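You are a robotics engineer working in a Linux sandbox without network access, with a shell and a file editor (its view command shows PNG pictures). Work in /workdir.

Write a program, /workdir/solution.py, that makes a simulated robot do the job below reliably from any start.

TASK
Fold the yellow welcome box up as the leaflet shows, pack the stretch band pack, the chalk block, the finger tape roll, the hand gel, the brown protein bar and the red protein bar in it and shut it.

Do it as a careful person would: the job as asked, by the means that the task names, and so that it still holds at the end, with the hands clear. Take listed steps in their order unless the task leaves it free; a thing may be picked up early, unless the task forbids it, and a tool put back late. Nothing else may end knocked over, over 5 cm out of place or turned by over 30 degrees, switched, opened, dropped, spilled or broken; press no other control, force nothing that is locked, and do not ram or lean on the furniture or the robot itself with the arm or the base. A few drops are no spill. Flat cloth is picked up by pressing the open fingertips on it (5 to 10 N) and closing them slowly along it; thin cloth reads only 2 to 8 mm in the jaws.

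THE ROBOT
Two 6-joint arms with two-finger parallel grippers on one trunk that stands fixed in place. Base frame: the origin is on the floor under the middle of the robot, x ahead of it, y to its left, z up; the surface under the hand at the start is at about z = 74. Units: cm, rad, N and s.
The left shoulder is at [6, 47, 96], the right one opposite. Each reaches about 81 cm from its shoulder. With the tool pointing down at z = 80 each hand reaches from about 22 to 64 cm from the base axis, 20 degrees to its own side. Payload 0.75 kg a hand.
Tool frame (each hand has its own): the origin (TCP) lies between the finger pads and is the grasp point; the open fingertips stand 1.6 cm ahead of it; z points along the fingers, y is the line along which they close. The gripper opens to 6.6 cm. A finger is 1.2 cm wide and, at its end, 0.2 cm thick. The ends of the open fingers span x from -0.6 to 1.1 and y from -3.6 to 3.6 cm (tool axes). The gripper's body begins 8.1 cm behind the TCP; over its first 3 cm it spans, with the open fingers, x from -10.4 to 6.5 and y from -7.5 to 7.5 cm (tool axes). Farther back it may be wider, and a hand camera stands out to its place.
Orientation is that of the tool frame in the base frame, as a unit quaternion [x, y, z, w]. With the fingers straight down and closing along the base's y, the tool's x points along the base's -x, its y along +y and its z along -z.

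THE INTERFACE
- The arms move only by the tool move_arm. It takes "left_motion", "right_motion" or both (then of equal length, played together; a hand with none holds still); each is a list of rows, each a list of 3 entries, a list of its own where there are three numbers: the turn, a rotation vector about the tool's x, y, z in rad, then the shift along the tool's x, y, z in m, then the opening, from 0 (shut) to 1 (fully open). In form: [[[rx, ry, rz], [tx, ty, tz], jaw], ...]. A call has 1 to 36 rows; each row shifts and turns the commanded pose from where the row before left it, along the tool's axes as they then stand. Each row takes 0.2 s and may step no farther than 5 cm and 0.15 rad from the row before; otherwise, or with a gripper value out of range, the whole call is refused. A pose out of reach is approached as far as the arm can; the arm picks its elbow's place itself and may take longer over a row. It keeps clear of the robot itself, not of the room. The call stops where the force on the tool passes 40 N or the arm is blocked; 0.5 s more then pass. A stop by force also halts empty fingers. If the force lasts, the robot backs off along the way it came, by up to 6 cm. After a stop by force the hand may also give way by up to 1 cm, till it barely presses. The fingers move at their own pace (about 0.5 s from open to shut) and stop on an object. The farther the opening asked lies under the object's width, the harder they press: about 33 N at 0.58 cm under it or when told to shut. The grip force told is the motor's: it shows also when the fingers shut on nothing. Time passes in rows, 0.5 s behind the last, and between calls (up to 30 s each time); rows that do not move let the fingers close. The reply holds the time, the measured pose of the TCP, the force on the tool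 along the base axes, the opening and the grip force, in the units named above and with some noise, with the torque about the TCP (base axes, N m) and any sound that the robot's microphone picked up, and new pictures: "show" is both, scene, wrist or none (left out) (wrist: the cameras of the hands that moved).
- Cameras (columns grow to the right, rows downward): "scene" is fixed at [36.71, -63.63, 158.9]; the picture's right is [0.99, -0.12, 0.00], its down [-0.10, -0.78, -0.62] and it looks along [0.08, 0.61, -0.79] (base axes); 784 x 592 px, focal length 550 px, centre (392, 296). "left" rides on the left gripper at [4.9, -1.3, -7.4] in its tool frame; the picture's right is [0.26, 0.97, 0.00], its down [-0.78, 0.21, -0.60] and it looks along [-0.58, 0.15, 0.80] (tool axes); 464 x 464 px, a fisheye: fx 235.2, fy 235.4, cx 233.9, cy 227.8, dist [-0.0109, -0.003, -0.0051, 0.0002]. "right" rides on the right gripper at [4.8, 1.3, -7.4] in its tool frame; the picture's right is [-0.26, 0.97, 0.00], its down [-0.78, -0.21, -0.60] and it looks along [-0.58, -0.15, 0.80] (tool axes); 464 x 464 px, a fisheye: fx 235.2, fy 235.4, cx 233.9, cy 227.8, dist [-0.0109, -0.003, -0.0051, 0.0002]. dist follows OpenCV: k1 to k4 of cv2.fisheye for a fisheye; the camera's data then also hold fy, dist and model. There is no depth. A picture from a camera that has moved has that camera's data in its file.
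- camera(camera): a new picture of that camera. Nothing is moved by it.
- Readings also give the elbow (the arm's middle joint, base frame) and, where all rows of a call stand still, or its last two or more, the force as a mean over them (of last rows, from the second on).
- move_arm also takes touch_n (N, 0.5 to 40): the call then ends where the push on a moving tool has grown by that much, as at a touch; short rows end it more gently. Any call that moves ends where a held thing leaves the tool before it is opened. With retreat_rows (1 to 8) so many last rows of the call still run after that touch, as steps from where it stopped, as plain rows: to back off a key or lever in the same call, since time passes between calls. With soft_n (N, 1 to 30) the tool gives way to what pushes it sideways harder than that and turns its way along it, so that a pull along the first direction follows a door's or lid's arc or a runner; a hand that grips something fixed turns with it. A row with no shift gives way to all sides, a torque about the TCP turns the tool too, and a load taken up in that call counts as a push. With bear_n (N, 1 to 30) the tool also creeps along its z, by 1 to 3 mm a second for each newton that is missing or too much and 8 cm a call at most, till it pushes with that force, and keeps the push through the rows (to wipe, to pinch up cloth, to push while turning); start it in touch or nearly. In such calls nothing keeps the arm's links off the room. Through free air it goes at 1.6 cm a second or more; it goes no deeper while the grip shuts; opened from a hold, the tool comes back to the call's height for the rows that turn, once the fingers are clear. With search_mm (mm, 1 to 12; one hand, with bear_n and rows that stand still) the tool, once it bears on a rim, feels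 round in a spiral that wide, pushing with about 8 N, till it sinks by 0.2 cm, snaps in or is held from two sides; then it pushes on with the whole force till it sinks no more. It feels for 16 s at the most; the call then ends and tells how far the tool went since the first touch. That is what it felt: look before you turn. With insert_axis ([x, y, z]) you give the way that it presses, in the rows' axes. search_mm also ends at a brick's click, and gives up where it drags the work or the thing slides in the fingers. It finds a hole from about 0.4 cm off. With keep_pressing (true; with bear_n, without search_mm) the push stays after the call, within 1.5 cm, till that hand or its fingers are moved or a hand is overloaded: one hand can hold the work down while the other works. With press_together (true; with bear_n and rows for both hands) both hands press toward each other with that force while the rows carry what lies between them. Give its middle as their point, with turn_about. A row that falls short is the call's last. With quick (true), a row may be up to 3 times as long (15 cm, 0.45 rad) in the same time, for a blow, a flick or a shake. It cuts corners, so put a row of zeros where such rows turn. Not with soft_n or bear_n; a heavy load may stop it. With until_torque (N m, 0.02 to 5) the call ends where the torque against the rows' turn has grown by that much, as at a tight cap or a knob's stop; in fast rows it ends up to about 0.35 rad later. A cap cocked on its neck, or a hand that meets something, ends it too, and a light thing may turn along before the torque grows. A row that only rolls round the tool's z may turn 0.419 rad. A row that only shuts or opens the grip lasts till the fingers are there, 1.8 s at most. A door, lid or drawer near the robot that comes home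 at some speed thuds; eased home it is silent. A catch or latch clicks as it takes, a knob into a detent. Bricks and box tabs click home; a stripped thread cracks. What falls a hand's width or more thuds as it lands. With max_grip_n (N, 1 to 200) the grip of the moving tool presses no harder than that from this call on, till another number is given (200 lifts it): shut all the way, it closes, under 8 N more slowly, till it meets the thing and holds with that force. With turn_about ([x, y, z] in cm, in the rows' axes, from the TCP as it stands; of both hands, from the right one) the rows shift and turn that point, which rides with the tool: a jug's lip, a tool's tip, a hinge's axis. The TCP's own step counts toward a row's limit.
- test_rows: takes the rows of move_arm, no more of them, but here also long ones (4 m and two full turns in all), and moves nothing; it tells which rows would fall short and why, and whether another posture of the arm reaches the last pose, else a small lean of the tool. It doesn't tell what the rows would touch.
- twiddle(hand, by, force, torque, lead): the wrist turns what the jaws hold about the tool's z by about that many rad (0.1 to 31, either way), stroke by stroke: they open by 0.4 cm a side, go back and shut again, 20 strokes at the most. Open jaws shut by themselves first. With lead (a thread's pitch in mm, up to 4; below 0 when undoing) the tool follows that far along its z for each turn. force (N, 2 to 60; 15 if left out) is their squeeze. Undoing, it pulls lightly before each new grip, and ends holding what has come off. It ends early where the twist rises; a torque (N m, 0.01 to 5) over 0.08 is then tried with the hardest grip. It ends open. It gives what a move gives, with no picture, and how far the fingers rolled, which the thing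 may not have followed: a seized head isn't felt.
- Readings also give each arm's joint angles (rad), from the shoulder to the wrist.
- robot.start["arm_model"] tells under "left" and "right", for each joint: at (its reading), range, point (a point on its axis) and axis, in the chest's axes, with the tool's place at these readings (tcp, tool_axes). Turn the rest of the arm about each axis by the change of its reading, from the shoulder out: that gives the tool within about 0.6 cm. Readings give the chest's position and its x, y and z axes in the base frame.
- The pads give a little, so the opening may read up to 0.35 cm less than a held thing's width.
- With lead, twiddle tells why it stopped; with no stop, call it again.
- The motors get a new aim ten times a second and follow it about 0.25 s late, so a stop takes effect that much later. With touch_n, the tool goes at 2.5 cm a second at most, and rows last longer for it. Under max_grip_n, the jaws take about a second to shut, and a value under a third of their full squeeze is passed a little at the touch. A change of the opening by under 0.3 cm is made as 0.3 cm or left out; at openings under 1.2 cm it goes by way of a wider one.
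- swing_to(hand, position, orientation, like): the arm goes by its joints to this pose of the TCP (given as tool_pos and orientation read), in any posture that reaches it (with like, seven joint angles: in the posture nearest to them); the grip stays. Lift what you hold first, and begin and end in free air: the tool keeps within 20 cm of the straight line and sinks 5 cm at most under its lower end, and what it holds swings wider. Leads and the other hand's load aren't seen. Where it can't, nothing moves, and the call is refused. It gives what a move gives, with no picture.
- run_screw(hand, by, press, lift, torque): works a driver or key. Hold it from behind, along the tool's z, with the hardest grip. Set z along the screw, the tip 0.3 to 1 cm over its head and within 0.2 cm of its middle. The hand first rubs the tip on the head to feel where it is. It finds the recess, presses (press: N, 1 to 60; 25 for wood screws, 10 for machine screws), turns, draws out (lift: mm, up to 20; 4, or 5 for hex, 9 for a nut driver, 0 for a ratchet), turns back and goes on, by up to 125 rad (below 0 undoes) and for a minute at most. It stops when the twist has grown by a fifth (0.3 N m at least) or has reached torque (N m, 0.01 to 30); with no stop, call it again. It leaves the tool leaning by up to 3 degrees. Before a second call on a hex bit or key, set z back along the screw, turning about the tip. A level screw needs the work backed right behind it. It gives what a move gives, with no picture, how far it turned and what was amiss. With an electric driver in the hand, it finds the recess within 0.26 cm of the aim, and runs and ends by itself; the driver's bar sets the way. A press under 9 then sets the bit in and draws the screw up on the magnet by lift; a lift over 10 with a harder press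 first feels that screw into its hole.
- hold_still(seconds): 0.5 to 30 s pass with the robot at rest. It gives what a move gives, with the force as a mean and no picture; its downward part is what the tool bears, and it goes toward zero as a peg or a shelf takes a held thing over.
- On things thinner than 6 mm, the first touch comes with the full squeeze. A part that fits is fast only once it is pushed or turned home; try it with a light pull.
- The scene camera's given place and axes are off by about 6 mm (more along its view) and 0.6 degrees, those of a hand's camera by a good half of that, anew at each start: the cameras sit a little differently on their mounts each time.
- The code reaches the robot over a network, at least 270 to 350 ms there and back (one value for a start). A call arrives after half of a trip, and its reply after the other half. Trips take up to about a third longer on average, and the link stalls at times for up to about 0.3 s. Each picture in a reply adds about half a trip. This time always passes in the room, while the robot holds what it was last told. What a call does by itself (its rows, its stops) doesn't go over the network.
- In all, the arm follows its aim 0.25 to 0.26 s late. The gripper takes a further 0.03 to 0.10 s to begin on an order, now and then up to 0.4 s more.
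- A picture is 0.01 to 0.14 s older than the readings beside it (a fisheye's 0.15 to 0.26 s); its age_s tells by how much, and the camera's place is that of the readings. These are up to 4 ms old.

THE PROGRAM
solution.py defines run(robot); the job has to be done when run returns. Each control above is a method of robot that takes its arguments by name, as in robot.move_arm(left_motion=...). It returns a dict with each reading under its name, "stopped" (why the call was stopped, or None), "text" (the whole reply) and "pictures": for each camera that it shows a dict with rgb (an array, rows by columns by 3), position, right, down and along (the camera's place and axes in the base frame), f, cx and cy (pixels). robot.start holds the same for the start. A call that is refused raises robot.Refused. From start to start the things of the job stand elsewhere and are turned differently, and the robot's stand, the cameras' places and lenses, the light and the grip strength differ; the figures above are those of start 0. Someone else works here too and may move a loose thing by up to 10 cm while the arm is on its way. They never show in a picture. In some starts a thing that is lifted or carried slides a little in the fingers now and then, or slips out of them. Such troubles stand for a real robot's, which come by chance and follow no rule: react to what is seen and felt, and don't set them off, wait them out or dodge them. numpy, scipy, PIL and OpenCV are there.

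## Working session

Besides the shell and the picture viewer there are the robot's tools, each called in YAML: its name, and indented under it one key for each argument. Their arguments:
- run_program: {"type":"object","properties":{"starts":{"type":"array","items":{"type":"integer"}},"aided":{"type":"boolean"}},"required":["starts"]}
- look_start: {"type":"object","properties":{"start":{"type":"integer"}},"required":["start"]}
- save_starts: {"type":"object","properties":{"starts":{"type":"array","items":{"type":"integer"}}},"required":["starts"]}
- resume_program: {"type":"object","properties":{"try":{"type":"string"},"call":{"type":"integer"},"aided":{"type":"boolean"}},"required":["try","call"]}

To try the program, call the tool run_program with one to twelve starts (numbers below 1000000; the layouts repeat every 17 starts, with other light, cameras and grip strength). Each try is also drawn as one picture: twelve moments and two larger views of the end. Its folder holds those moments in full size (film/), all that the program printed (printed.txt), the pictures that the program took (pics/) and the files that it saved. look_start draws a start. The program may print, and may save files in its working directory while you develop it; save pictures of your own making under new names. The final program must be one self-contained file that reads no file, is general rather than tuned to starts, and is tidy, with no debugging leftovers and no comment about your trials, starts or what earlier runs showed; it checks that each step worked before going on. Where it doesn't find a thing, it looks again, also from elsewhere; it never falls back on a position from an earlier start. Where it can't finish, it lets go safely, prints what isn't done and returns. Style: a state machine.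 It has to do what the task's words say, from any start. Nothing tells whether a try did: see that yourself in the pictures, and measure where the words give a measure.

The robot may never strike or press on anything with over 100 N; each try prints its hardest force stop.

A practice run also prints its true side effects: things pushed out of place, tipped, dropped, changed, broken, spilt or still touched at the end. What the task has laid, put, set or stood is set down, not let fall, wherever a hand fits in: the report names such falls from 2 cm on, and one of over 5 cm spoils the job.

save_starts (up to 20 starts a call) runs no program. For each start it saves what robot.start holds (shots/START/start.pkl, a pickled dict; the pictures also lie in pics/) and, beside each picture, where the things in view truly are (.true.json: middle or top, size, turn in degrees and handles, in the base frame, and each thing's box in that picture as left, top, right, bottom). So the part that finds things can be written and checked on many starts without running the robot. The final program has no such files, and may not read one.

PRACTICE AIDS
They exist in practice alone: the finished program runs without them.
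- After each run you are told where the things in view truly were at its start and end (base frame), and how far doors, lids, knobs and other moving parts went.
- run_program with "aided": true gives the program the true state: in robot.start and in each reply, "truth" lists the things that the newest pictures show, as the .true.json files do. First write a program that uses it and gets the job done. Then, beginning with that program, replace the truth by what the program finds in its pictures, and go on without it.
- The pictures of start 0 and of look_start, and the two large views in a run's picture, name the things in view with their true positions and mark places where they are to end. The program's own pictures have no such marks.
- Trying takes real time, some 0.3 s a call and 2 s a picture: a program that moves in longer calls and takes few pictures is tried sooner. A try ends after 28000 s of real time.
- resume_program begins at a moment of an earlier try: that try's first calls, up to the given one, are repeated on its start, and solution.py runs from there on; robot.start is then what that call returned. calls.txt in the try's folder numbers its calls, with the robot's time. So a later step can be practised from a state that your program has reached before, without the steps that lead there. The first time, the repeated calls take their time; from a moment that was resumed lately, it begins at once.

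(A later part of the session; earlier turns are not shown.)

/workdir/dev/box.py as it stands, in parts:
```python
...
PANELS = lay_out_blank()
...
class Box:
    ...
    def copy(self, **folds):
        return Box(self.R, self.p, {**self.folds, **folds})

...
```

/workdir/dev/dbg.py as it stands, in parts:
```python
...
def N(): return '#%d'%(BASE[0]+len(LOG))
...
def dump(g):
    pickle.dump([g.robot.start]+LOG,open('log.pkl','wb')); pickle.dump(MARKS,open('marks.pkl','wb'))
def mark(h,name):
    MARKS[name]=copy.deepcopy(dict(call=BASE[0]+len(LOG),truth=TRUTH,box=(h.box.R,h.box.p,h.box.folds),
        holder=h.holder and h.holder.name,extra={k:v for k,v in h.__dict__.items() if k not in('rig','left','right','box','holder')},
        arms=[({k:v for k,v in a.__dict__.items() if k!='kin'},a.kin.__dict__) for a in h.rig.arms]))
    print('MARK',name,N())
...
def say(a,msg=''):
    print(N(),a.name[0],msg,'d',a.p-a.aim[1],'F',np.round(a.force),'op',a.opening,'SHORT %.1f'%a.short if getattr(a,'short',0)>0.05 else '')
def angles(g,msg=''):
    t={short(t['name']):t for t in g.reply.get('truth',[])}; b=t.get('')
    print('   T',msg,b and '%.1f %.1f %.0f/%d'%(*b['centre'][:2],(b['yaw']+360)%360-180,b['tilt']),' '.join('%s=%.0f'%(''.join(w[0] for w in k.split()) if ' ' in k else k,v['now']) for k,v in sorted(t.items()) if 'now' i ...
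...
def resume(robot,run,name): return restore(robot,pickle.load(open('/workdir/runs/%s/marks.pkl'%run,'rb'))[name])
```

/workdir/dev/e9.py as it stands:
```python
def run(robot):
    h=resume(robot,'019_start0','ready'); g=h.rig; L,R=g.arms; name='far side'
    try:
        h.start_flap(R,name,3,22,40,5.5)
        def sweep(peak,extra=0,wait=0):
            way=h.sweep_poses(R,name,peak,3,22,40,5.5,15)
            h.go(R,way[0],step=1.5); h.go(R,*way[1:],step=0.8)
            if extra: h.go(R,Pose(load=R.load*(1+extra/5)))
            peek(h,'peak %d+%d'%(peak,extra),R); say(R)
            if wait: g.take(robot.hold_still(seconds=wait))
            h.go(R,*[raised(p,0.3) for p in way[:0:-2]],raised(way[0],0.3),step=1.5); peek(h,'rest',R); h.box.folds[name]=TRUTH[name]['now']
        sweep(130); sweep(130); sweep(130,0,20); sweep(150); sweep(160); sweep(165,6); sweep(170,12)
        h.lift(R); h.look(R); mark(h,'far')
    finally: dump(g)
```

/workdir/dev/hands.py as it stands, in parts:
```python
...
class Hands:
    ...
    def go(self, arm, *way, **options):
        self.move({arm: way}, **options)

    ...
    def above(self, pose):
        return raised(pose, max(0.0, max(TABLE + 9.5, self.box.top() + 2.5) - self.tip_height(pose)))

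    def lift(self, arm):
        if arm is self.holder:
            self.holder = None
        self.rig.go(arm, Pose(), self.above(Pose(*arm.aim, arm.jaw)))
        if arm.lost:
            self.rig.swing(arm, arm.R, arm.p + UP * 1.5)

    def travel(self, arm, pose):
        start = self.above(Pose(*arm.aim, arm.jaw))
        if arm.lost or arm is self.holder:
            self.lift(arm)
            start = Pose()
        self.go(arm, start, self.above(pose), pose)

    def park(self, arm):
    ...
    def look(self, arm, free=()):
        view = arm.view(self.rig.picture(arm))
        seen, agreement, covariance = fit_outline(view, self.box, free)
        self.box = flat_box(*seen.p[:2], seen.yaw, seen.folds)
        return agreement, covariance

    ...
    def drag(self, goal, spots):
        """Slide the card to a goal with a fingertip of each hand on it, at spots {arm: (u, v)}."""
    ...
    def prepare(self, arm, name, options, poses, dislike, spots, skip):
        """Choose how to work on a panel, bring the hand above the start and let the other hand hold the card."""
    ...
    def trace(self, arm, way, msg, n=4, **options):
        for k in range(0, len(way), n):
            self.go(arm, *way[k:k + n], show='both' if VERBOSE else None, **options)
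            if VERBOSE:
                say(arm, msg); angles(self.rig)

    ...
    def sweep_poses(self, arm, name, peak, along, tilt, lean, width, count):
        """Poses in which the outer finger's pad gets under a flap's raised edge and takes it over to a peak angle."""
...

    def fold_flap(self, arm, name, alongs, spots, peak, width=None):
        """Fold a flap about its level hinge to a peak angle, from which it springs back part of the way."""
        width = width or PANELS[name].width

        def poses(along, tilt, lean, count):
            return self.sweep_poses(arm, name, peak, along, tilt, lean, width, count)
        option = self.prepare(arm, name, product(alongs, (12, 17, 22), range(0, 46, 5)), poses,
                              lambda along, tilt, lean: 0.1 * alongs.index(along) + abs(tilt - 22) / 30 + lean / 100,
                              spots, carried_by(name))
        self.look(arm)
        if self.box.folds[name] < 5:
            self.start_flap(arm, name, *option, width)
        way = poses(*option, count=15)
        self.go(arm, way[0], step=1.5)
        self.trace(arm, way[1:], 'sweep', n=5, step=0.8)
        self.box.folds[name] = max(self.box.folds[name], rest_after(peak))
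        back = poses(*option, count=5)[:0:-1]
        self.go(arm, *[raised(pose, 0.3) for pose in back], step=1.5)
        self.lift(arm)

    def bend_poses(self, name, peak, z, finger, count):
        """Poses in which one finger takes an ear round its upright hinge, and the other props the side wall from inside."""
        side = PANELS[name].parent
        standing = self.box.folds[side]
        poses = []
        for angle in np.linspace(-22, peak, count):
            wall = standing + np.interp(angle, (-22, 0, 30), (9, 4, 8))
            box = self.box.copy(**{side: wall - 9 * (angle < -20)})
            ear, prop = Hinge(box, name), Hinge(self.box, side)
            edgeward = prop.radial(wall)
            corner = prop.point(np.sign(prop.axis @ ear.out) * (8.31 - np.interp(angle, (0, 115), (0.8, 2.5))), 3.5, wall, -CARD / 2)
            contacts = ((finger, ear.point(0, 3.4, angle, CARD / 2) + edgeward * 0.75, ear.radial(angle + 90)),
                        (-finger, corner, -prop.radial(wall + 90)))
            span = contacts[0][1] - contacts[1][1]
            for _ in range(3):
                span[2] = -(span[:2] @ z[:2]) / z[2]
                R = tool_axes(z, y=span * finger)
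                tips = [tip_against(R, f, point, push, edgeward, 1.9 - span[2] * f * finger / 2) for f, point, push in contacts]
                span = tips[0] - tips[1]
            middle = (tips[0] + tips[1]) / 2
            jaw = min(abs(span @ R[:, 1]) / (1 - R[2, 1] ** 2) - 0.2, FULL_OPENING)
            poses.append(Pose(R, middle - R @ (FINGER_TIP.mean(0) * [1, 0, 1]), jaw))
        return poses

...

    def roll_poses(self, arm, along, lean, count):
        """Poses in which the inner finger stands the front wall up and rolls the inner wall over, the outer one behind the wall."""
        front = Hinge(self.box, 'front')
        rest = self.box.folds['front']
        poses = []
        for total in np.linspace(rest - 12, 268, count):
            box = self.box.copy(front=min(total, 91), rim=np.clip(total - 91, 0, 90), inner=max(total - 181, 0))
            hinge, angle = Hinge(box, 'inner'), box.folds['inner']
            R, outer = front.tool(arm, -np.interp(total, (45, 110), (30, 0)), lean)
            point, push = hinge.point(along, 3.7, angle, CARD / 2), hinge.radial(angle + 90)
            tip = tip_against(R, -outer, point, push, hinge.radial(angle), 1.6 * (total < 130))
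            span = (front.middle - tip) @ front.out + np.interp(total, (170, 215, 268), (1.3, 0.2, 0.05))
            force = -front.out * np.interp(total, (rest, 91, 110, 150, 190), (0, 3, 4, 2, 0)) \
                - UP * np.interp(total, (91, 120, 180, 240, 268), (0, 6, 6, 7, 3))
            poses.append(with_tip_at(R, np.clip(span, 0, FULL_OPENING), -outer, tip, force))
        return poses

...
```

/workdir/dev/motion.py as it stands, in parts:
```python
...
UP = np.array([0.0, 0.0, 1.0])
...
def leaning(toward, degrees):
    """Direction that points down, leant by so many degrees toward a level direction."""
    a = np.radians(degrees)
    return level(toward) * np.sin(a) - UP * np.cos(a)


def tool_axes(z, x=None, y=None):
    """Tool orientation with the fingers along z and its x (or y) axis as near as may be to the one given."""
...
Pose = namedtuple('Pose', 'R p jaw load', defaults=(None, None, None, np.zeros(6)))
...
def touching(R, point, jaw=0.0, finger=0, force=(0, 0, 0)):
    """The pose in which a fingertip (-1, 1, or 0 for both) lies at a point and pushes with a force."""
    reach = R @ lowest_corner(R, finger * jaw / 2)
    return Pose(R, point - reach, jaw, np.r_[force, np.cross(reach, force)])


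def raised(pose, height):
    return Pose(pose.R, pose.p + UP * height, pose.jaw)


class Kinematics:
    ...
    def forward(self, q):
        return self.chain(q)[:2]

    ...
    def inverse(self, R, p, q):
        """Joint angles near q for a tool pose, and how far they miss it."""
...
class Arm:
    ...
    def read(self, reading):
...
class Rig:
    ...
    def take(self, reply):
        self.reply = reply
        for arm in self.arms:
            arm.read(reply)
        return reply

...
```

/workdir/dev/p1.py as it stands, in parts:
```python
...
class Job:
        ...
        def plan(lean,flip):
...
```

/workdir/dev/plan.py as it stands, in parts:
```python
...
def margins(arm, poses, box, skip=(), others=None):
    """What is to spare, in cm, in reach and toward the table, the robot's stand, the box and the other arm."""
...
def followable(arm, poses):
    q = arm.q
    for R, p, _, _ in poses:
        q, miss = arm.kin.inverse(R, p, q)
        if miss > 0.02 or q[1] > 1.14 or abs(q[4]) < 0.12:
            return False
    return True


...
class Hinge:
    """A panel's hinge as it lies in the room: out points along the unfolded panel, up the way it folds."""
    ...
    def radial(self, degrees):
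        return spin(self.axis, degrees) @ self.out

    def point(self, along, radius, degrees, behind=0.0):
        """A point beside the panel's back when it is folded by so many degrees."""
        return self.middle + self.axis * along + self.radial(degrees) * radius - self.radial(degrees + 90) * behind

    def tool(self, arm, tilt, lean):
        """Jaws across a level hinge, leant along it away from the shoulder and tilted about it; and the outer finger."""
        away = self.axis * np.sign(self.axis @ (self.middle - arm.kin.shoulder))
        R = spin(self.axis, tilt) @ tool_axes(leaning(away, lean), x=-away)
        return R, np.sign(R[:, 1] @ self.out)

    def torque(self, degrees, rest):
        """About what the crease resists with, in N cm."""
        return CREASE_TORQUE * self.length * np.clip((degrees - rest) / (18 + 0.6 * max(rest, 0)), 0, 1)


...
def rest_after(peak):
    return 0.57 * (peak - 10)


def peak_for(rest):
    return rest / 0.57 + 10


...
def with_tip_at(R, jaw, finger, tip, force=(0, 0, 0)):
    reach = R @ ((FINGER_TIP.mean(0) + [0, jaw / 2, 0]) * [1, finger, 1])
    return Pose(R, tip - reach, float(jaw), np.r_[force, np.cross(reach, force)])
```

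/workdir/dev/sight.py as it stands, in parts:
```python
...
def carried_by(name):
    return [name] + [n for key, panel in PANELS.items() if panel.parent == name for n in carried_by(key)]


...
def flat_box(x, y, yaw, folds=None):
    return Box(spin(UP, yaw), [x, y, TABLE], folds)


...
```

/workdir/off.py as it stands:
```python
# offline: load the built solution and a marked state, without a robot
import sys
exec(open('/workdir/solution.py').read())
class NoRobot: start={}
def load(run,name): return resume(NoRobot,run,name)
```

```bash
cd /workdir && python3 - <<'EOF'
s=open('dev/hands.py').read()
a=s.index('    def bend_poses'); b=s.index('    def roll_poses')
s=s[:a]+'''    def ear_poses(self, arm, name, angles, lean, flip):
        """Poses in which the jaws hold an ear by its top edge as it goes round its upright hinge."""
        side = PANELS[name].parent
        hinge = Hinge(self.box.copy(**{side: 88}), name)
        z = leaning(hinge.middle - arm.kin.shoulder, lean)
        return [with_tip_at(tool_axes(z, y=hinge.radial(angle + 90) * flip), 0.0, 0, hinge.point(0, 3.6, angle) + UP * 1.1)
                for angle in angles]

    def turn_ear(self, arm, name, spots, peak):
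        rest = self.box.folds[name]

        def poses(lean, flip, count):
            way = self.ear_poses(arm, name, np.linspace(rest, peak, count), lean, flip)
            return [way[0]._replace(jaw=4.5)] + way
        option = self.prepare(arm, name, product(range(0, 16, 5), (-1, 1)), poses, lambda lean, flip: lean / 12,
                              spots, carried_by(PANELS[name].parent))
        self.look(arm)
        way = poses(*option, count=13)
        self.go(arm, way[0], step=2)
        self.go(arm, way[1], rest=3, max_grip_n=20)
        say(arm, 'gripped')
        self.trace(arm, way[2:], 'ear', n=6, step=1.0)
        self.rig.take(self.rig.robot.hold_still(seconds=DWELL))
        self.box.folds[name] = rest_after(peak)
        back = self.ear_poses(arm, name, np.linspace(peak, rest_after(peak), 6), *option)
        self.go(arm, *back, back[-1]._replace(jaw=3.0), rest=2, step=1.5, max_grip_n=200)
        self.lift(arm)

'''+s[b:]
s=s.replace('''        self.box.folds[name] = max(self.box.folds[name], rest_after(peak))
        back = poses''','''        if press:
            self.go(arm, Pose(load=arm.load * (1 + press / np.linalg.norm(arm.load[:3]))), show='wrist'); angles(self.rig, 'pressed')
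        if dwell:
            self.rig.take(self.rig.robot.hold_still(seconds=dwell))
        self.box.folds[name] = max(self.box.folds[name], rest_after(peak))
        back = poses''')
s=s.replace("def fold_flap(self, arm, name, alongs, spots, peak, width=None):","def fold_flap(self, arm, name, alongs, spots, peak, width=None, press=0.0, dwell=0.0):")
open('dev/hands.py','w').write(s)
s=open('dev/plan.py').read()
s=s.replace("return 0.57 * (peak - 10)","return 0.63 * (peak - 10)").replace("rest / 0.57 + 10","rest / 0.63 + 10\n\n\nDWELL = 10.0")
open('dev/plan.py','w').write(s)
EOF
./mk.sh motion.py box.py sight.py plan.py hands.py dbg.py e9.py
python3 - <<'EOF'
exec(open('/workdir/off.py').read())
h=load('020_start0','near'); L,R=h.rig.arms
print(np.degrees(L.kin.limits).T, np.degrees(R.kin.limits).T)
for pl in ((38,-7,8),(37,-6,12),(37,-6,5),(37,-5,0),(36,-6,8)):
    h.box=flat_box(*pl,{**h.box.folds,'near side':85,'far side':85}); print(pl)
    for name,a in (('near front ear',L),('far front ear',L),('near back ear',R),('far back ear',R)):
        out=[]
        for lean in (0,10):
            for f in (-1,1):
                w=h.ear_poses(a,name,np.linspace(-10,150,6),lean,f)
                q=a.q; rolls=[]
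                for P in w: q,m=a.kin.inverse(P.R,P.p,q); rolls.append(np.degrees(q[5]))
                out.append('%d/%d m%s %s %d..%d'%(lean,f,margins(a,w,h.box,carried_by(PANELS[name].parent))[[0,2]].round(1),'Y' if followable(a,w) else 'n',rolls[0],rolls[-1]))
        print('  ',name,' | '.join(out))
EOF
```

```text
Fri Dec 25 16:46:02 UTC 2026
[[-175. -104.    2. -175. -105. -175.]
 [ 175.   70.  178.  175.  126.  175.]] [[-175. -104.    2. -175. -105. -175.]
 [ 175.   70.  178.  175.  126.  175.]]
(38, -7, 8)
   near front ear 0/-1 m[2.6 1.7] n -175..-175 | 0/1 m[3.2 1.9] Y -5..-166 | 10/-1 m[5.3 1.1] n -175..-175 | 10/1 m[5.9 1.4] Y -5..-166
   far front ear 0/-1 m[-2.1 17.1] n -47..117 | 0/1 m[-2.4 14.4] n -175..-61 | 10/-1 m[ 0.5 17. ] Y -47..118 | 10/1 m[ 0.3 12.6] n -175..-60
   near back ear 0/-1 m[12.8  4.8] n -37..-175 | 0/1 m[12.2  4.8] Y 141..-13 | 10/-1 m[15.4  3.4] n -38..-175 | 10/1 m[14.8  4. ] Y 139..-12
   far back ear 0/-1 m[ 2.8 16.7] n 105..175 | 0/1 m[ 2.8 20.7] Y -73..92 | 10/-1 m[ 5.4 14.7] n 104..175 | 10/1 m[ 5.4 19.2] Y -74..93
(37, -6, 12)
   near front ear 0/-1 m[3.2 0.3] n -175..-175 | 0/1 m[3.8 0.5] Y 0..-160 | 10/-1 m[ 5.8 -0.2] n -175..-175 | 10/1 m[6.4 0.1] Y 0..-161
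   far front ear 0/-1 m[-0.6 16.7] n -43..121 | 0/1 m[-0.9 12.9] n -175..-57 | 10/-1 m[ 2.  15.4] Y -42..122 | 10/1 m[ 1.7 11.2] n -175..-56
   near back ear 0/-1 m[12.7  4.8] n -41..-175 | 0/1 m[12.1  4.8] Y 137..-16 | 10/-1 m[15.3  3.2] n -42..-175 | 10/1 m[14.7  4. ] Y 135..-15
   far back ear 0/-1 m[ 2.4 16.4] n 102..175 | 0/1 m[ 2.4 20.3] Y -76..90 | 10/-1 m[ 5.  14.4] n 102..175 | 10/1 m[ 5.  18.8] Y -76..90
(37, -6, 5)
   near front ear 0/-1 m[3.8 1.3] n -175..-175 | 0/1 m[4.4 1.5] Y -8..-168 | 10/-1 m[6.4 0.7] n -175..-175 | 10/1 m[7. 1.] Y -9..-169
   far front ear 0/-1 m[-1.5 17.5] n -50..114 | 0/1 m[-1.8 13.9] n -175..-64 | 10/-1 m[ 1.1 16.5] Y -50..115 | 10/1 m[ 0.9 12.1] n -175..-63
   near back ear 0/-1 m[12.4  3.2] n -30..-175 | 0/1 m[11.9  3.2] Y 148..-7 | 10/-1 m[15.1  2.5] n -32..-175 | 10/1 m[14.5  2.4] Y 146..-7
   far back ear 0/-1 m[ 3.2 15.3] n 109..175 | 0/1 m[ 3.2 19.3] Y -69..96 | 10/-1 m[ 5.8 13.3] n 108..175 | 10/1 m[ 5.9 17.8] Y -69..97
(37, -5, 0)
   near front ear 0/-1 m[4.8 2.2] n -175..4 | 0/1 m[5.4 2.3] n -15..-175 | 10/-1 m[7.5 1.5] n -175..4 | 10/1 m[8.1 1.7] n -16..-175
   far front ear 0/-1 m[-1.6 17.8] n -56..109 | 0/1 m[-1.8 14.6] n -175..-70 | 10/-1 m[ 1.  17.2] Y -56..109 | 10/1 m[ 0.8 12.8] n -175..-69
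   near back ear 0/-1 m[11.6  2.3] n -22..-175 | 0/1 m[11.   2.2] Y 156..0 | 10/-1 m[14.2  1.6] n -23..-175 | 10/1 m[13.6  1.4] Y 155..-1
   far back ear 0/-1 m[ 3.3 14.6] n 114..175 | 0/1 m[ 3.4 18.6] Y -64..102 | 10/-1 m[ 5.9 12.6] n 114..175 | 10/1 m[ 6.  17.1] Y -64..102
(36, -6, 8)
   near front ear 0/-1 m[3.8 0.1] n -175..-175 | 0/1 m[4.4 0.2] Y -3..-164 | 10/-1 m[ 6.5 -0.4] n -175..-175 | 10/1 m[ 7.  -0.1] Y -4..-165
   far front ear 0/-1 m[-0.7 16.4] n -46..118 | 0/1 m[-0.9 12.5] n -175..-60 | 10/-1 m[ 2.  15.1] Y -46..119 | 10/1 m[ 1.7 10.8] n -175..-60
   near back ear 0/-1 m[13.   2.9] n -33..-175 | 0/1 m[12.4  2.9] Y 145..-10 | 10/-1 m[15.6  2.2] n -35..-175 | 10/1 m[15.   2.1] Y 143..-9
   far back ear 0/-1 m[ 3.3 14.9] n 107..175 | 0/1 m[ 3.4 18.8] Y -71..94 | 10/-1 m[ 6.  12.9] n 106..175 | 10/1 m[ 6.  17.3] Y -72..95
```

```bash
cd /workdir && python3 - <<'EOF'
s=open('dev/plan.py').read()
s=s.replace('''    q = arm.q
    for R, p, _, _ in poses:
        q, miss = arm.kin.inverse(R, p, q)
        if miss > 0.02 or q[1] > 1.14 or abs(q[4]) < 0.12:''','''    q = np.r_[arm.q[:5], 0.0]
    for R, p, _, _ in poses:
        q, miss = arm.kin.inverse(R, p, q)
        if miss > 0.02 or q[1] > 1.14 or abs(q[4]) < 0.12 or abs(q[5]) > 2.98:''')
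open('dev/plan.py','w').write(s)
s=open('dev/hands.py').read()
s=s.replace('''        self.go(arm, start, self.above(pose), pose)
''','''        goal = self.above(pose)
        q = arm.kin.inverse(goal.R, goal.p, np.r_[arm.q[:5], 0.0])[0]
        halfway = Pose(arm.kin.forward((arm.q + q) / 2)[0], (self.above(Pose(*arm.aim)).p + goal.p) / 2)
        self.go(arm, start, halfway, goal, pose, turn=0.14)
''')
open('dev/hands.py','w').write(s)
EOF
cat > dev/e9.py <<'EOF'
def place(h,x,y,yaw,spots):
    for k in range(3):
        if np.linalg.norm(h.box.p[:2]-[x,y])<1.0 and abs(h.box.yaw-yaw)<3: break
        h.drag(flat_box(x,y,yaw,h.box.folds),spots); h.look(h.right)
RH=[(3,-5),(1,-5),(4,-3),(5,-5)]
LH=[(-4,3),(-6,3),(-4,5),(-6,5),(0,5),(2,5)]
def run(robot):
    h=resume(robot,'018_start0','placed'); g=h.rig; L,R=g.arms
    try:
        global VERBOSE; VERBOSE=False
        h.fold_flap(R,'far side',[3,5,0],LH,145,press=13,dwell=10); h.look(R); mark(h,'far')
        h.fold_flap(L,'near side',[3,5,0],RH,145,press=13); h.look(L)
        h.fold_flap(L,'near side',[3,5,0],RH,145,press=13); h.look(L); mark(h,'near')
        place(h,38,-6.5,11,{L:(-2,14),R:(0,-20)}); mark(h,'moved')
        VERBOSE=True
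        for n in ('far back ear','near back ear'): h.turn_ear(R,n,LH,150); h.look(R)
        mark(h,'back ears')
        for n in ('far front ear','near front ear'): h.turn_ear(L,n,RH,150); h.look(L)
        mark(h,'ears')
    finally: dump(g)
EOF
./mk.sh motion.py box.py sight.py plan.py hands.py dbg.py e9.py
```

```text
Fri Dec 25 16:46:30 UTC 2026
```

resume_program:
  try: "018_start0"
  call: 35
  aided: true

```text
start 0: the program crashed; ended at 286 s after 82 calls; force stops 0; side effects: none; picture: runs/024_start0/film.png
truly, at the start (base frame, cm): yellow welcome box middle [43.5, -4.7, 74.1], turned 175.0 degrees; stretch band pack middle [49.8, 33.3, 75.0], turned 0.0 degrees; yellow welcome box inside top [43.4, -4.9, 74.3], turned 175.0 degrees; chalk block middle [46.4, 23.7, 75.1], turned -64.0 degrees; finger tape roll middle [63.5, 34.5, 75.2], turned -74.0 degrees; hand gel middle [57.1, 26.1, 75.0], turned -20.0 degrees; brown protein bar middle [32.9, 22.7, 74.9], turned -3.0 degrees; red protein bar middle [36.6, 33.2, 74.9], turned -24.0 degrees; yellow welcome box right side middle [30.1, -3.5, 74.1], turned to 0.0 degrees (shut 90.0, open 0.0); yellow welcome box right front ear middle [31.2, 7.7, 74.1], turned to -0.0 degrees (shut 90.0, open 0.0); yellow welcome box right back ear middle [29.1, -14.7, 74.1], turned to 0.0 degrees (shut 90.0, open 0.0); yellow welcome box front wall middle [44.6, 6.6, 74.1], turned to -0.0 degrees (shut 90.0, open 0.0); yellow welcome box wall top middle [44.8, 9.7, 74.1], turned to -0.0 degrees (shut 90.0, open 0.0); small yellow plate middle [56.5, 40.5, 78.6], turned 0.0 degrees; medium green plate middle [56.5, 44.9, 79.6], turned 0.0 degrees; yellow welcome box inner wall middle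 [45.1, 12.7, 74.1], turned to -0.0 degrees (shut 90.0, open 0.0)
truly, at the end (base frame, cm): yellow welcome box middle [40.0, -5.9, 74.2], turned -173.0 degrees; stretch band pack middle [49.8, 33.3, 75.0], turned 0.0 degrees; yellow welcome box inside top [40.0, -6.0, 74.3], turned -173.0 degrees; chalk block middle [46.4, 23.7, 75.1], turned -64.0 degrees; finger tape roll middle [63.5, 34.5, 75.2], turned -74.0 degrees; hand gel middle [57.1, 26.1, 75.0], turned -20.0 degrees; brown protein bar middle [32.9, 22.7, 74.9], turned -3.0 degrees; red protein bar middle [36.6, 33.2, 74.9], turned -24.0 degrees; yellow welcome box right back ear middle [28.0, -18.6, 74.3], turned to 0.1 degrees (shut 90.0, open 0.0); yellow welcome box front wall middle [38.7, 5.5, 74.2], turned to 0.1 degrees (shut 90.0, open 0.0); yellow welcome box right side middle [26.7, -7.5, 74.3], turned to 3.5 degrees (shut 90.0, open 0.0); yellow welcome box wall top middle [38.3, 8.5, 74.2], turned to 0.5 degrees (shut 90.0, open 0.0); yellow welcome box right front ear middle [25.4, 3.7, 74.3], turned to 0.0 degrees (shut 90.0, open 0.0); yellow welcome box right lid wing middle [30.4, -29.8, 74.2], turned to 0.1 degrees (shut 90.0, open 0.0); yellow welcome box back wall middle [41.4, -17.2, 74.2], turned to -0.0 degrees (shut 90.0, open 0.0); yellow welcome box left side middle [50.7, -4.6, 76.9], turned to 87.6 degrees (shut 90.0, open 0.0)
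truly, parts that move: yellow welcome box right side turns from 90 (shut) to 0 (open) degrees: 0 at the start, 0 to 3.5 on the way, 3.5 at the end; yellow welcome box right front ear turns from 90 (shut) to 0 (open) degrees: -0 at the start, -0 to -0 on the way, 0 at the end; yellow welcome box right back ear turns from 90 (shut) to 0 (open) degrees: 0 at the start, 0 to 0.1 on the way, 0.1 at the end; yellow welcome box front wall turns from 90 (shut) to 0 (open) degrees: -0 at the start, -0.1 to 0.3 on the way, 0.1 at the end; yellow welcome box wall top turns from 90 (shut) to 0 (open) degrees: -0 at the start, -0 to 0.5 on the way, 0.5 at the end; yellow welcome box inner wall turns from 90 (shut) to 0 (open) degrees: -0 at the start, -0 to -0 on the way, -0 at the end; yellow welcome box lid turns from 90 (shut) to 0 (open) degrees: 0 at the start, -0.3 to 0 on the way, 0 at the end; yellow welcome box back wall turns from 90 (shut) to 0 (open) degrees: -0 at the start, -0 to 0.3 on the way, -0 at the end
-1.  0. -4.] op 6.6 
   T  43.3 -5.6 -22/0 fbe=-36 fs=93 ns=2
   T pressed 43.2 -5.6 -22/0 fbe=-36 fs=93 ns=4
   V [42.95 -5.63] -22.2 q 0.51 {} sd [0.19 0.21] [0.7]   T  43.2 -5.6 -22/0 fbe=-36 fs=93 ns=4
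MARK near #83
   V [37.19 -6.83] 4.4 q 0.48 {} sd [0.23 0.22] [0.7]   T  40.7 -6.1 -3/0 fbe=-36
   V [39.34 -5.95] 4.0 q 0.45 {} sd [0.48 0.2 ] [1.]   T  41.0 -5.6 2/0 fbe=-36
   V [39.83 -6.08] 6.4 q 0.95 {} sd [0.12 0.13] [0.3]   T  40.1 -6.1 7/0 
MARK moved #102
#102 far back ear right (0, 1) 1.42
#103 hold left ((-4, 3), 16, 25) 2.83
   V [40.09 -6.22] 6.3 q 0.98 {} sd [0.06 0.13] [0.2]   T  40.1 -6.1 7/0 fbe=-36 fs=92 ns=4
#108 r gripped d [-0.17 -0.25 -0.32] F [-3. -2.  1.] op 0.22 
#109 r ear d [-0.43 -0.04 -0.46] F [ 6.  5. -3.] op 0.22 
   T  40.1 -6.0 7/0 fbe=56 fs=89 ns=4
#110 r ear d [-0.58  0.52 -0.42] F [-10.  -7.  -3.] op 0.22 
   T  40.1 -6.0 7/0 fbe=148 fs=88 ns=4
   V [39.74 -5.91] 6.2 q 0.80 {} sd [0.07 0.1 ] [0.3]   T  40.1 -5.9 7/0 fbe=89 fs=88 ns=4
#114 near back ear right (0, 1) 4.6
#115 hold left ((-4, 3), 46, -50) 1.79
#117 r as the arm can: row 15 (row 15: the arm can't take that pose from this posture; short by 2.7 cm and 0.0 rad)
Traceback (most recent call last):
  File "solution.py", line 1045, in run
    for n in ('far back ear','near back ear'): h.turn_ear(R,n,LH,150); h.look(R)
                                               ~~~~~~~~~~^^^^^^^^^^^^
  File "solution.py", line 919, in turn_ear
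    option = self.prepare(arm, name, product(range(0, 16, 5), (-1, 1)), poses, lambda lean, flip: lean / 12,
  File "solution.py", line 839, in prepare
    self.hold(self.other(arm), spots, way)
    ~~~~~~~~~^^^^^^^^^^^^^^^^^^^^^^^^^^^^^
  File "solution.py", line 827, in hold
    self.travel(arm, raised(poses(*option)[0], 0.8))
    ~~~~~~~~~~~^^^^^^^^^^^^^^^^^^^^^^^^^^^^^^^^^^^^^
  File "solution.py", line 738, in travel
    self.go(arm, start, halfway, goal, pose, turn=0.14)
    ~~~~~~~^^^^^^^^^^^^^^^^^^^^^^^^^^^^^^^^^^^^^^^^^^^^
  File "solution.py", line 715, in go
    self.move({arm: way}, **options)
    ~~~~~~~~~^^^^^^^^^^^^^^^^^^^^^^^
  File "solution.py", line 712, in move
    raise Setback('an arm was stopped')
<run_path>.Setback: an arm was stopped
```

```bash
cd /workdir && head -30 runs/024_start0/printed.txt | cut -c1-200
```

```text
#35 far side right (3, 22, 40) 1.69
#36 hold left ((-4, 3), 16, -25) 1.74
   V [43.06 -5.67] -16.0 q 1.00 {} sd [0.09 0.26] [0.3]   T  43.4 -5.1 -16/0 
#42 r started d [-2.61  1.68 -0.54] F [ 5.  2. -2.] op 6.58 
   T  43.2 -5.1 -17/0 fs=9
   T pressed 43.0 -5.2 -17/0 fbe=-16 fs=143
   V [41.74 -5.63] -17.8 q 0.82 {} sd [0.12 0.31] [1.6]   T  42.8 -5.2 -18/0 fbe=-36 fs=93
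MARK far #52
#52 near side left (5, 22, 35) 1.54
#54 hold right ((3, -5), 10, 0) 3.54
   V [42.36 -5.83] -19.2 q 0.97 {} sd [0.16 0.47] [0.5]   T  42.9 -5.3 -18/0 fbe=-36 fs=93
#60 l started d [3.53 1.47 0.52] F [ 0.  1. -5.] op 6.6 
   T  43.2 -5.4 -21/0 fbe=-36 fs=93
   T pressed 43.1 -5.5 -21/0 fbe=-36 fs=93
   V [42.61 -5.89] -21.2 q 0.46 {} sd [0.25 0.54] [1.3]   T  43.1 -5.5 -21/0 fbe=-36 fs=93
#69 near side left (5, 22, 15) 1.79
   V [42.96 -5.43] -21.5 q 0.97 {} sd [0.11 0.28] [0.4]   T  43.1 -5.5 -21/0 fbe=-36 fs=93
#74 l started d [2.84 0.78 0.64] F [-1.  0. -4.] op 6.6 
   T  43.3 -5.6 -22/0 fbe=-36 fs=93 ns=2
   T pressed 43.2 -5.6 -22/0 fbe=-36 fs=93 ns=4
   V [42.95 -5.63] -22.2 q 0.51 {} sd [0.19 0.21] [0.7]   T  43.2 -5.6 -22/0 fbe=-36 fs=93 ns=4
MARK near #83
   V [37.19 -6.83] 4.4 q 0.48 {} sd [0.23 0.22] [0.7]   T  40.7 -6.1 -3/0 fbe=-36
   V [39.34 -5.95] 4.0 q 0.45 {} sd [0.48 0.2 ] [1.]   T  41.0 -5.6 2/0 fbe=-36
   V [39.83 -6.08] 6.4 q 0.95 {} sd [0.12 0.13] [0.3]   T  40.1 -6.1 7/0 
MARK moved #102
#102 far back ear right (0, 1) 1.42
#103 hold left ((-4, 3), 16, 25) 2.83
   V [40.09 -6.22] 6.3 q 0.98 {} sd [0.06 0.13] [0.2]   T  40.1 -6.1 7/0 fbe=-36 fs=92 ns=4
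#108 r gripped d [-0.17 -0.25 -0.32] F [-3. -2.  1.] op 0.22 
```

```bash
cd /workdir && cat > dev/e9.py <<'EOF'
def trial(h,A,name,along,tilt,lean,Nn,press,width=5.5):
    g=h.rig; hinge=Hinge(h.box,name); Rr,outer=hinge.tool(A,-tilt,lean)
    def P(angle,N,out=0,down=0):
        tip=hinge.point(along,width+out,angle,0.15)
        return touching(Rr,tip,6.6,outer,hinge.radial(angle+90)*hinge.torque(angle,0)/width*(N>0)-hinge.radial(angle)*N-UP*down)
    h.go(A,raised(P(0,0,1.0),0.7)); h.go(A,P(0,0,1.0,2),P(0,4,0,2),step=0.7); z0=A.p[2]
    h.go(A,P(0,4,0,press),rest=2); z1=A.p[2]
    h.go(A,P(0,Nn,0,press),P(0,Nn,0,2))
    out=[]
    for a in (5,10,15,22,30):
        h.go(A,P(a,Nn),show='wrist'); out.append(round(TRUTH[name]['now']))
        if out[-1]<1: break
    h.go(A,P(a,0,1.2),step=0.8,show='wrist'); print(N(),name,'tilt',tilt,'lean',lean,'N',Nn,'press',press,'sink %.2f'%(z0-z1),out,'rest',TRUTH[name]['now'])
    return TRUTH[name]['now']>1
def run(robot):
    h=resume(robot,'018_start0','placed'); g=h.rig; L,R=g.arms
    try:
        for A,name,spots,lean in ((R,'far side',[(-4,3)],25),(L,'near side',[(3,-3)],10)):
            poses=lambda along,tilt,lean,count: h.sweep_poses(A,name,140,along,tilt,lean,5.5,count)
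            h.prepare(A,name,[(3,4,lean)],poses,lambda *o:0,spots,carried_by(name)); h.look(A)
            for tilt,press in ((4,2),(4,14),(0,14),(8,22),(-4,14)):
                if trial(h,A,name,3,tilt,lean,5.5,press): break
            h.lift(A)
    finally: dump(g)
EOF
./mk.sh motion.py box.py sight.py plan.py hands.py dbg.py e9.py
```

```text
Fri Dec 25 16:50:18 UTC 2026
```

resume_program:
  try: "018_start0"
  call: 35
  aided: true

```text
start 0: the program crashed; ended at 160 s after 44 calls; force stops 0; side effects: none; picture: runs/025_start0/film.png
truly, at the start (base frame, cm): yellow welcome box middle [43.5, -4.7, 74.1], turned 175.0 degrees; stretch band pack middle [49.8, 33.3, 75.0], turned 0.0 degrees; yellow welcome box inside top [43.4, -4.9, 74.3], turned 175.0 degrees; chalk block middle [46.4, 23.7, 75.1], turned -64.0 degrees; finger tape roll middle [63.5, 34.5, 75.2], turned -74.0 degrees; hand gel middle [57.1, 26.1, 75.0], turned -20.0 degrees; brown protein bar middle [32.9, 22.7, 74.9], turned -3.0 degrees; red protein bar middle [36.6, 33.2, 74.9], turned -24.0 degrees; yellow welcome box right side middle [30.1, -3.5, 74.1], turned to 0.0 degrees (shut 90.0, open 0.0); yellow welcome box right front ear middle [31.2, 7.7, 74.1], turned to -0.0 degrees (shut 90.0, open 0.0); yellow welcome box right back ear middle [29.1, -14.7, 74.1], turned to 0.0 degrees (shut 90.0, open 0.0); yellow welcome box front wall middle [44.6, 6.6, 74.1], turned to -0.0 degrees (shut 90.0, open 0.0); yellow welcome box wall top middle [44.8, 9.7, 74.1], turned to -0.0 degrees (shut 90.0, open 0.0); small yellow plate middle [56.5, 40.5, 78.6], turned 0.0 degrees; medium green plate middle [56.5, 44.9, 79.6], turned 0.0 degrees; yellow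 welcome box inner wall middle [45.1, 12.7, 74.1], turned to -0.0 degrees (shut 90.0, open 0.0)
truly, at the end (base frame, cm): yellow welcome box middle [43.0, -5.4, 74.1], turned 162.0 degrees; stretch band pack middle [49.8, 33.3, 75.0], turned 0.0 degrees; yellow welcome box inside top [42.9, -5.5, 74.3], turned 162.0 degrees; chalk block middle [46.4, 23.7, 75.1], turned -64.0 degrees; finger tape roll middle [63.5, 34.5, 75.2], turned -74.0 degrees; hand gel middle [57.1, 26.1, 75.0], turned -20.0 degrees; brown protein bar middle [32.9, 22.7, 74.9], turned -3.0 degrees; red protein bar middle [36.6, 33.2, 74.9], turned -24.0 degrees; yellow welcome box right side middle [30.2, -1.2, 74.2], turned to 0.0 degrees (shut 90.0, open 0.0); yellow welcome box right front ear middle [33.7, 9.5, 74.2], turned to 0.0 degrees (shut 90.0, open 0.0); yellow welcome box back wall middle [39.4, -16.2, 74.1], turned to -0.0 degrees (shut 90.0, open 0.0); yellow welcome box left side middle [55.7, -9.5, 74.4], turned to 4.6 degrees (shut 90.0, open 0.0); yellow welcome box right back ear middle [26.7, -11.9, 74.2], turned to 0.0 degrees (shut 90.0, open 0.0); yellow welcome box left back ear middle [52.2, -20.2, 74.4], turned to 0.0 degrees (shut 90.0, open 0.0); yellow welcome box front wall middle [46.5, 5.5, 74.2], turned to 0.1 degrees (shut 90.0, open 0.0); yellow welcome box left front ear middle [59.2, 1.2, 74.4], turned to 0.0 degrees (shut 90.0, open 0.0)
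truly, parts that move: yellow welcome box right side turns from 90 (shut) to 0 (open) degrees: 0 at the start, 0 to 0 on the way, 0 at the end; yellow welcome box right front ear turns from 90 (shut) to 0 (open) degrees: -0 at the start, -0 to -0 on the way, 0 at the end; yellow welcome box right back ear turns from 90 (shut) to 0 (open) degrees: 0 at the start, 0 to 0 on the way, 0 at the end; yellow welcome box front wall turns from 90 (shut) to 0 (open) degrees: -0 at the start, -0 to 0.1 on the way, 0.1 at the end; yellow welcome box wall top turns from 90 (shut) to 0 (open) degrees: -0 at the start, -0 to 0.1 on the way, 0.1 at the end; yellow welcome box inner wall turns from 90 (shut) to 0 (open) degrees: -0 at the start, -0 to -0 on the way, -0 at the end; yellow welcome box lid turns from 90 (shut) to 0 (open) degrees: 0 at the start, 0 to 0 on the way, 0 at the end; yellow welcome box back wall turns from 90 (shut) to 0 (open) degrees: -0 at the start, -0 to -0 on the way, -0 at the end
#35 far side right (3, 4, 25) 2.37
#36 hold left ((-4, 3), 34, 0) 1.78
   V [43.15 -5.45] -16.0 q 1.00 {} sd [0.09 0.24] [0.3]   T  43.4 -5.1 -16/0 
#48 far side tilt 4 lean 25 N 5.5 press 2 sink -0.00 [2, 7, 10, 0] rest 0.0
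#57 far side tilt 4 lean 25 N 5.5 press 14 sink 0.05 [1, 5, 10, 0] rest 0.0
#65 far side tilt 0 lean 25 N 5.5 press 14 sink 0.06 [1, 4, 0] rest 0.5
#75 far side tilt 8 lean 25 N 5.5 press 22 sink 0.08 [3, 4, 9, 15, 22] rest 4.6
#76 near side left (3, 4, 10) 2.26
#78 hold right ((3, -3), 46, 25) 1.76
#79 as the arm can: row 10 (row 10: the arm can't take that pose from this posture; short by 4.2 cm and 0.017 rad)
Traceback (most recent call last):
  File "solution.py", line 1049, in run
    h.prepare(A,name,[(3,4,lean)],poses,lambda *o:0,spots,carried_by(name)); h.look(A)
    ~~~~~~~~~^^^^^^^^^^^^^^^^^^^^^^^^^^^^^^^^^^^^^^^^^^^^^^^^^^^^^^^^^^^^^^
  File "solution.py", line 839, in prepare
    self.hold(self.other(arm), spots, way)
    ~~~~~~~~~^^^^^^^^^^^^^^^^^^^^^^^^^^^^^
  File "solution.py", line 827, in hold
    self.travel(arm, raised(poses(*option)[0], 0.8))
    ~~~~~~~~~~~^^^^^^^^^^^^^^^^^^^^^^^^^^^^^^^^^^^^^
  File "solution.py", line 738, in travel
    self.go(arm, start, halfway, goal, pose, turn=0.14)
    ~~~~~~~^^^^^^^^^^^^^^^^^^^^^^^^^^^^^^^^^^^^^^^^^^^^
  File "solution.py", line 715, in go
    self.move({arm: way}, **options)
    ~~~~~~~~~^^^^^^^^^^^^^^^^^^^^^^^
  File "solution.py", line 712, in move
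    raise Setback('an arm was stopped')
<run_path>.Setback: an arm was stopped
```

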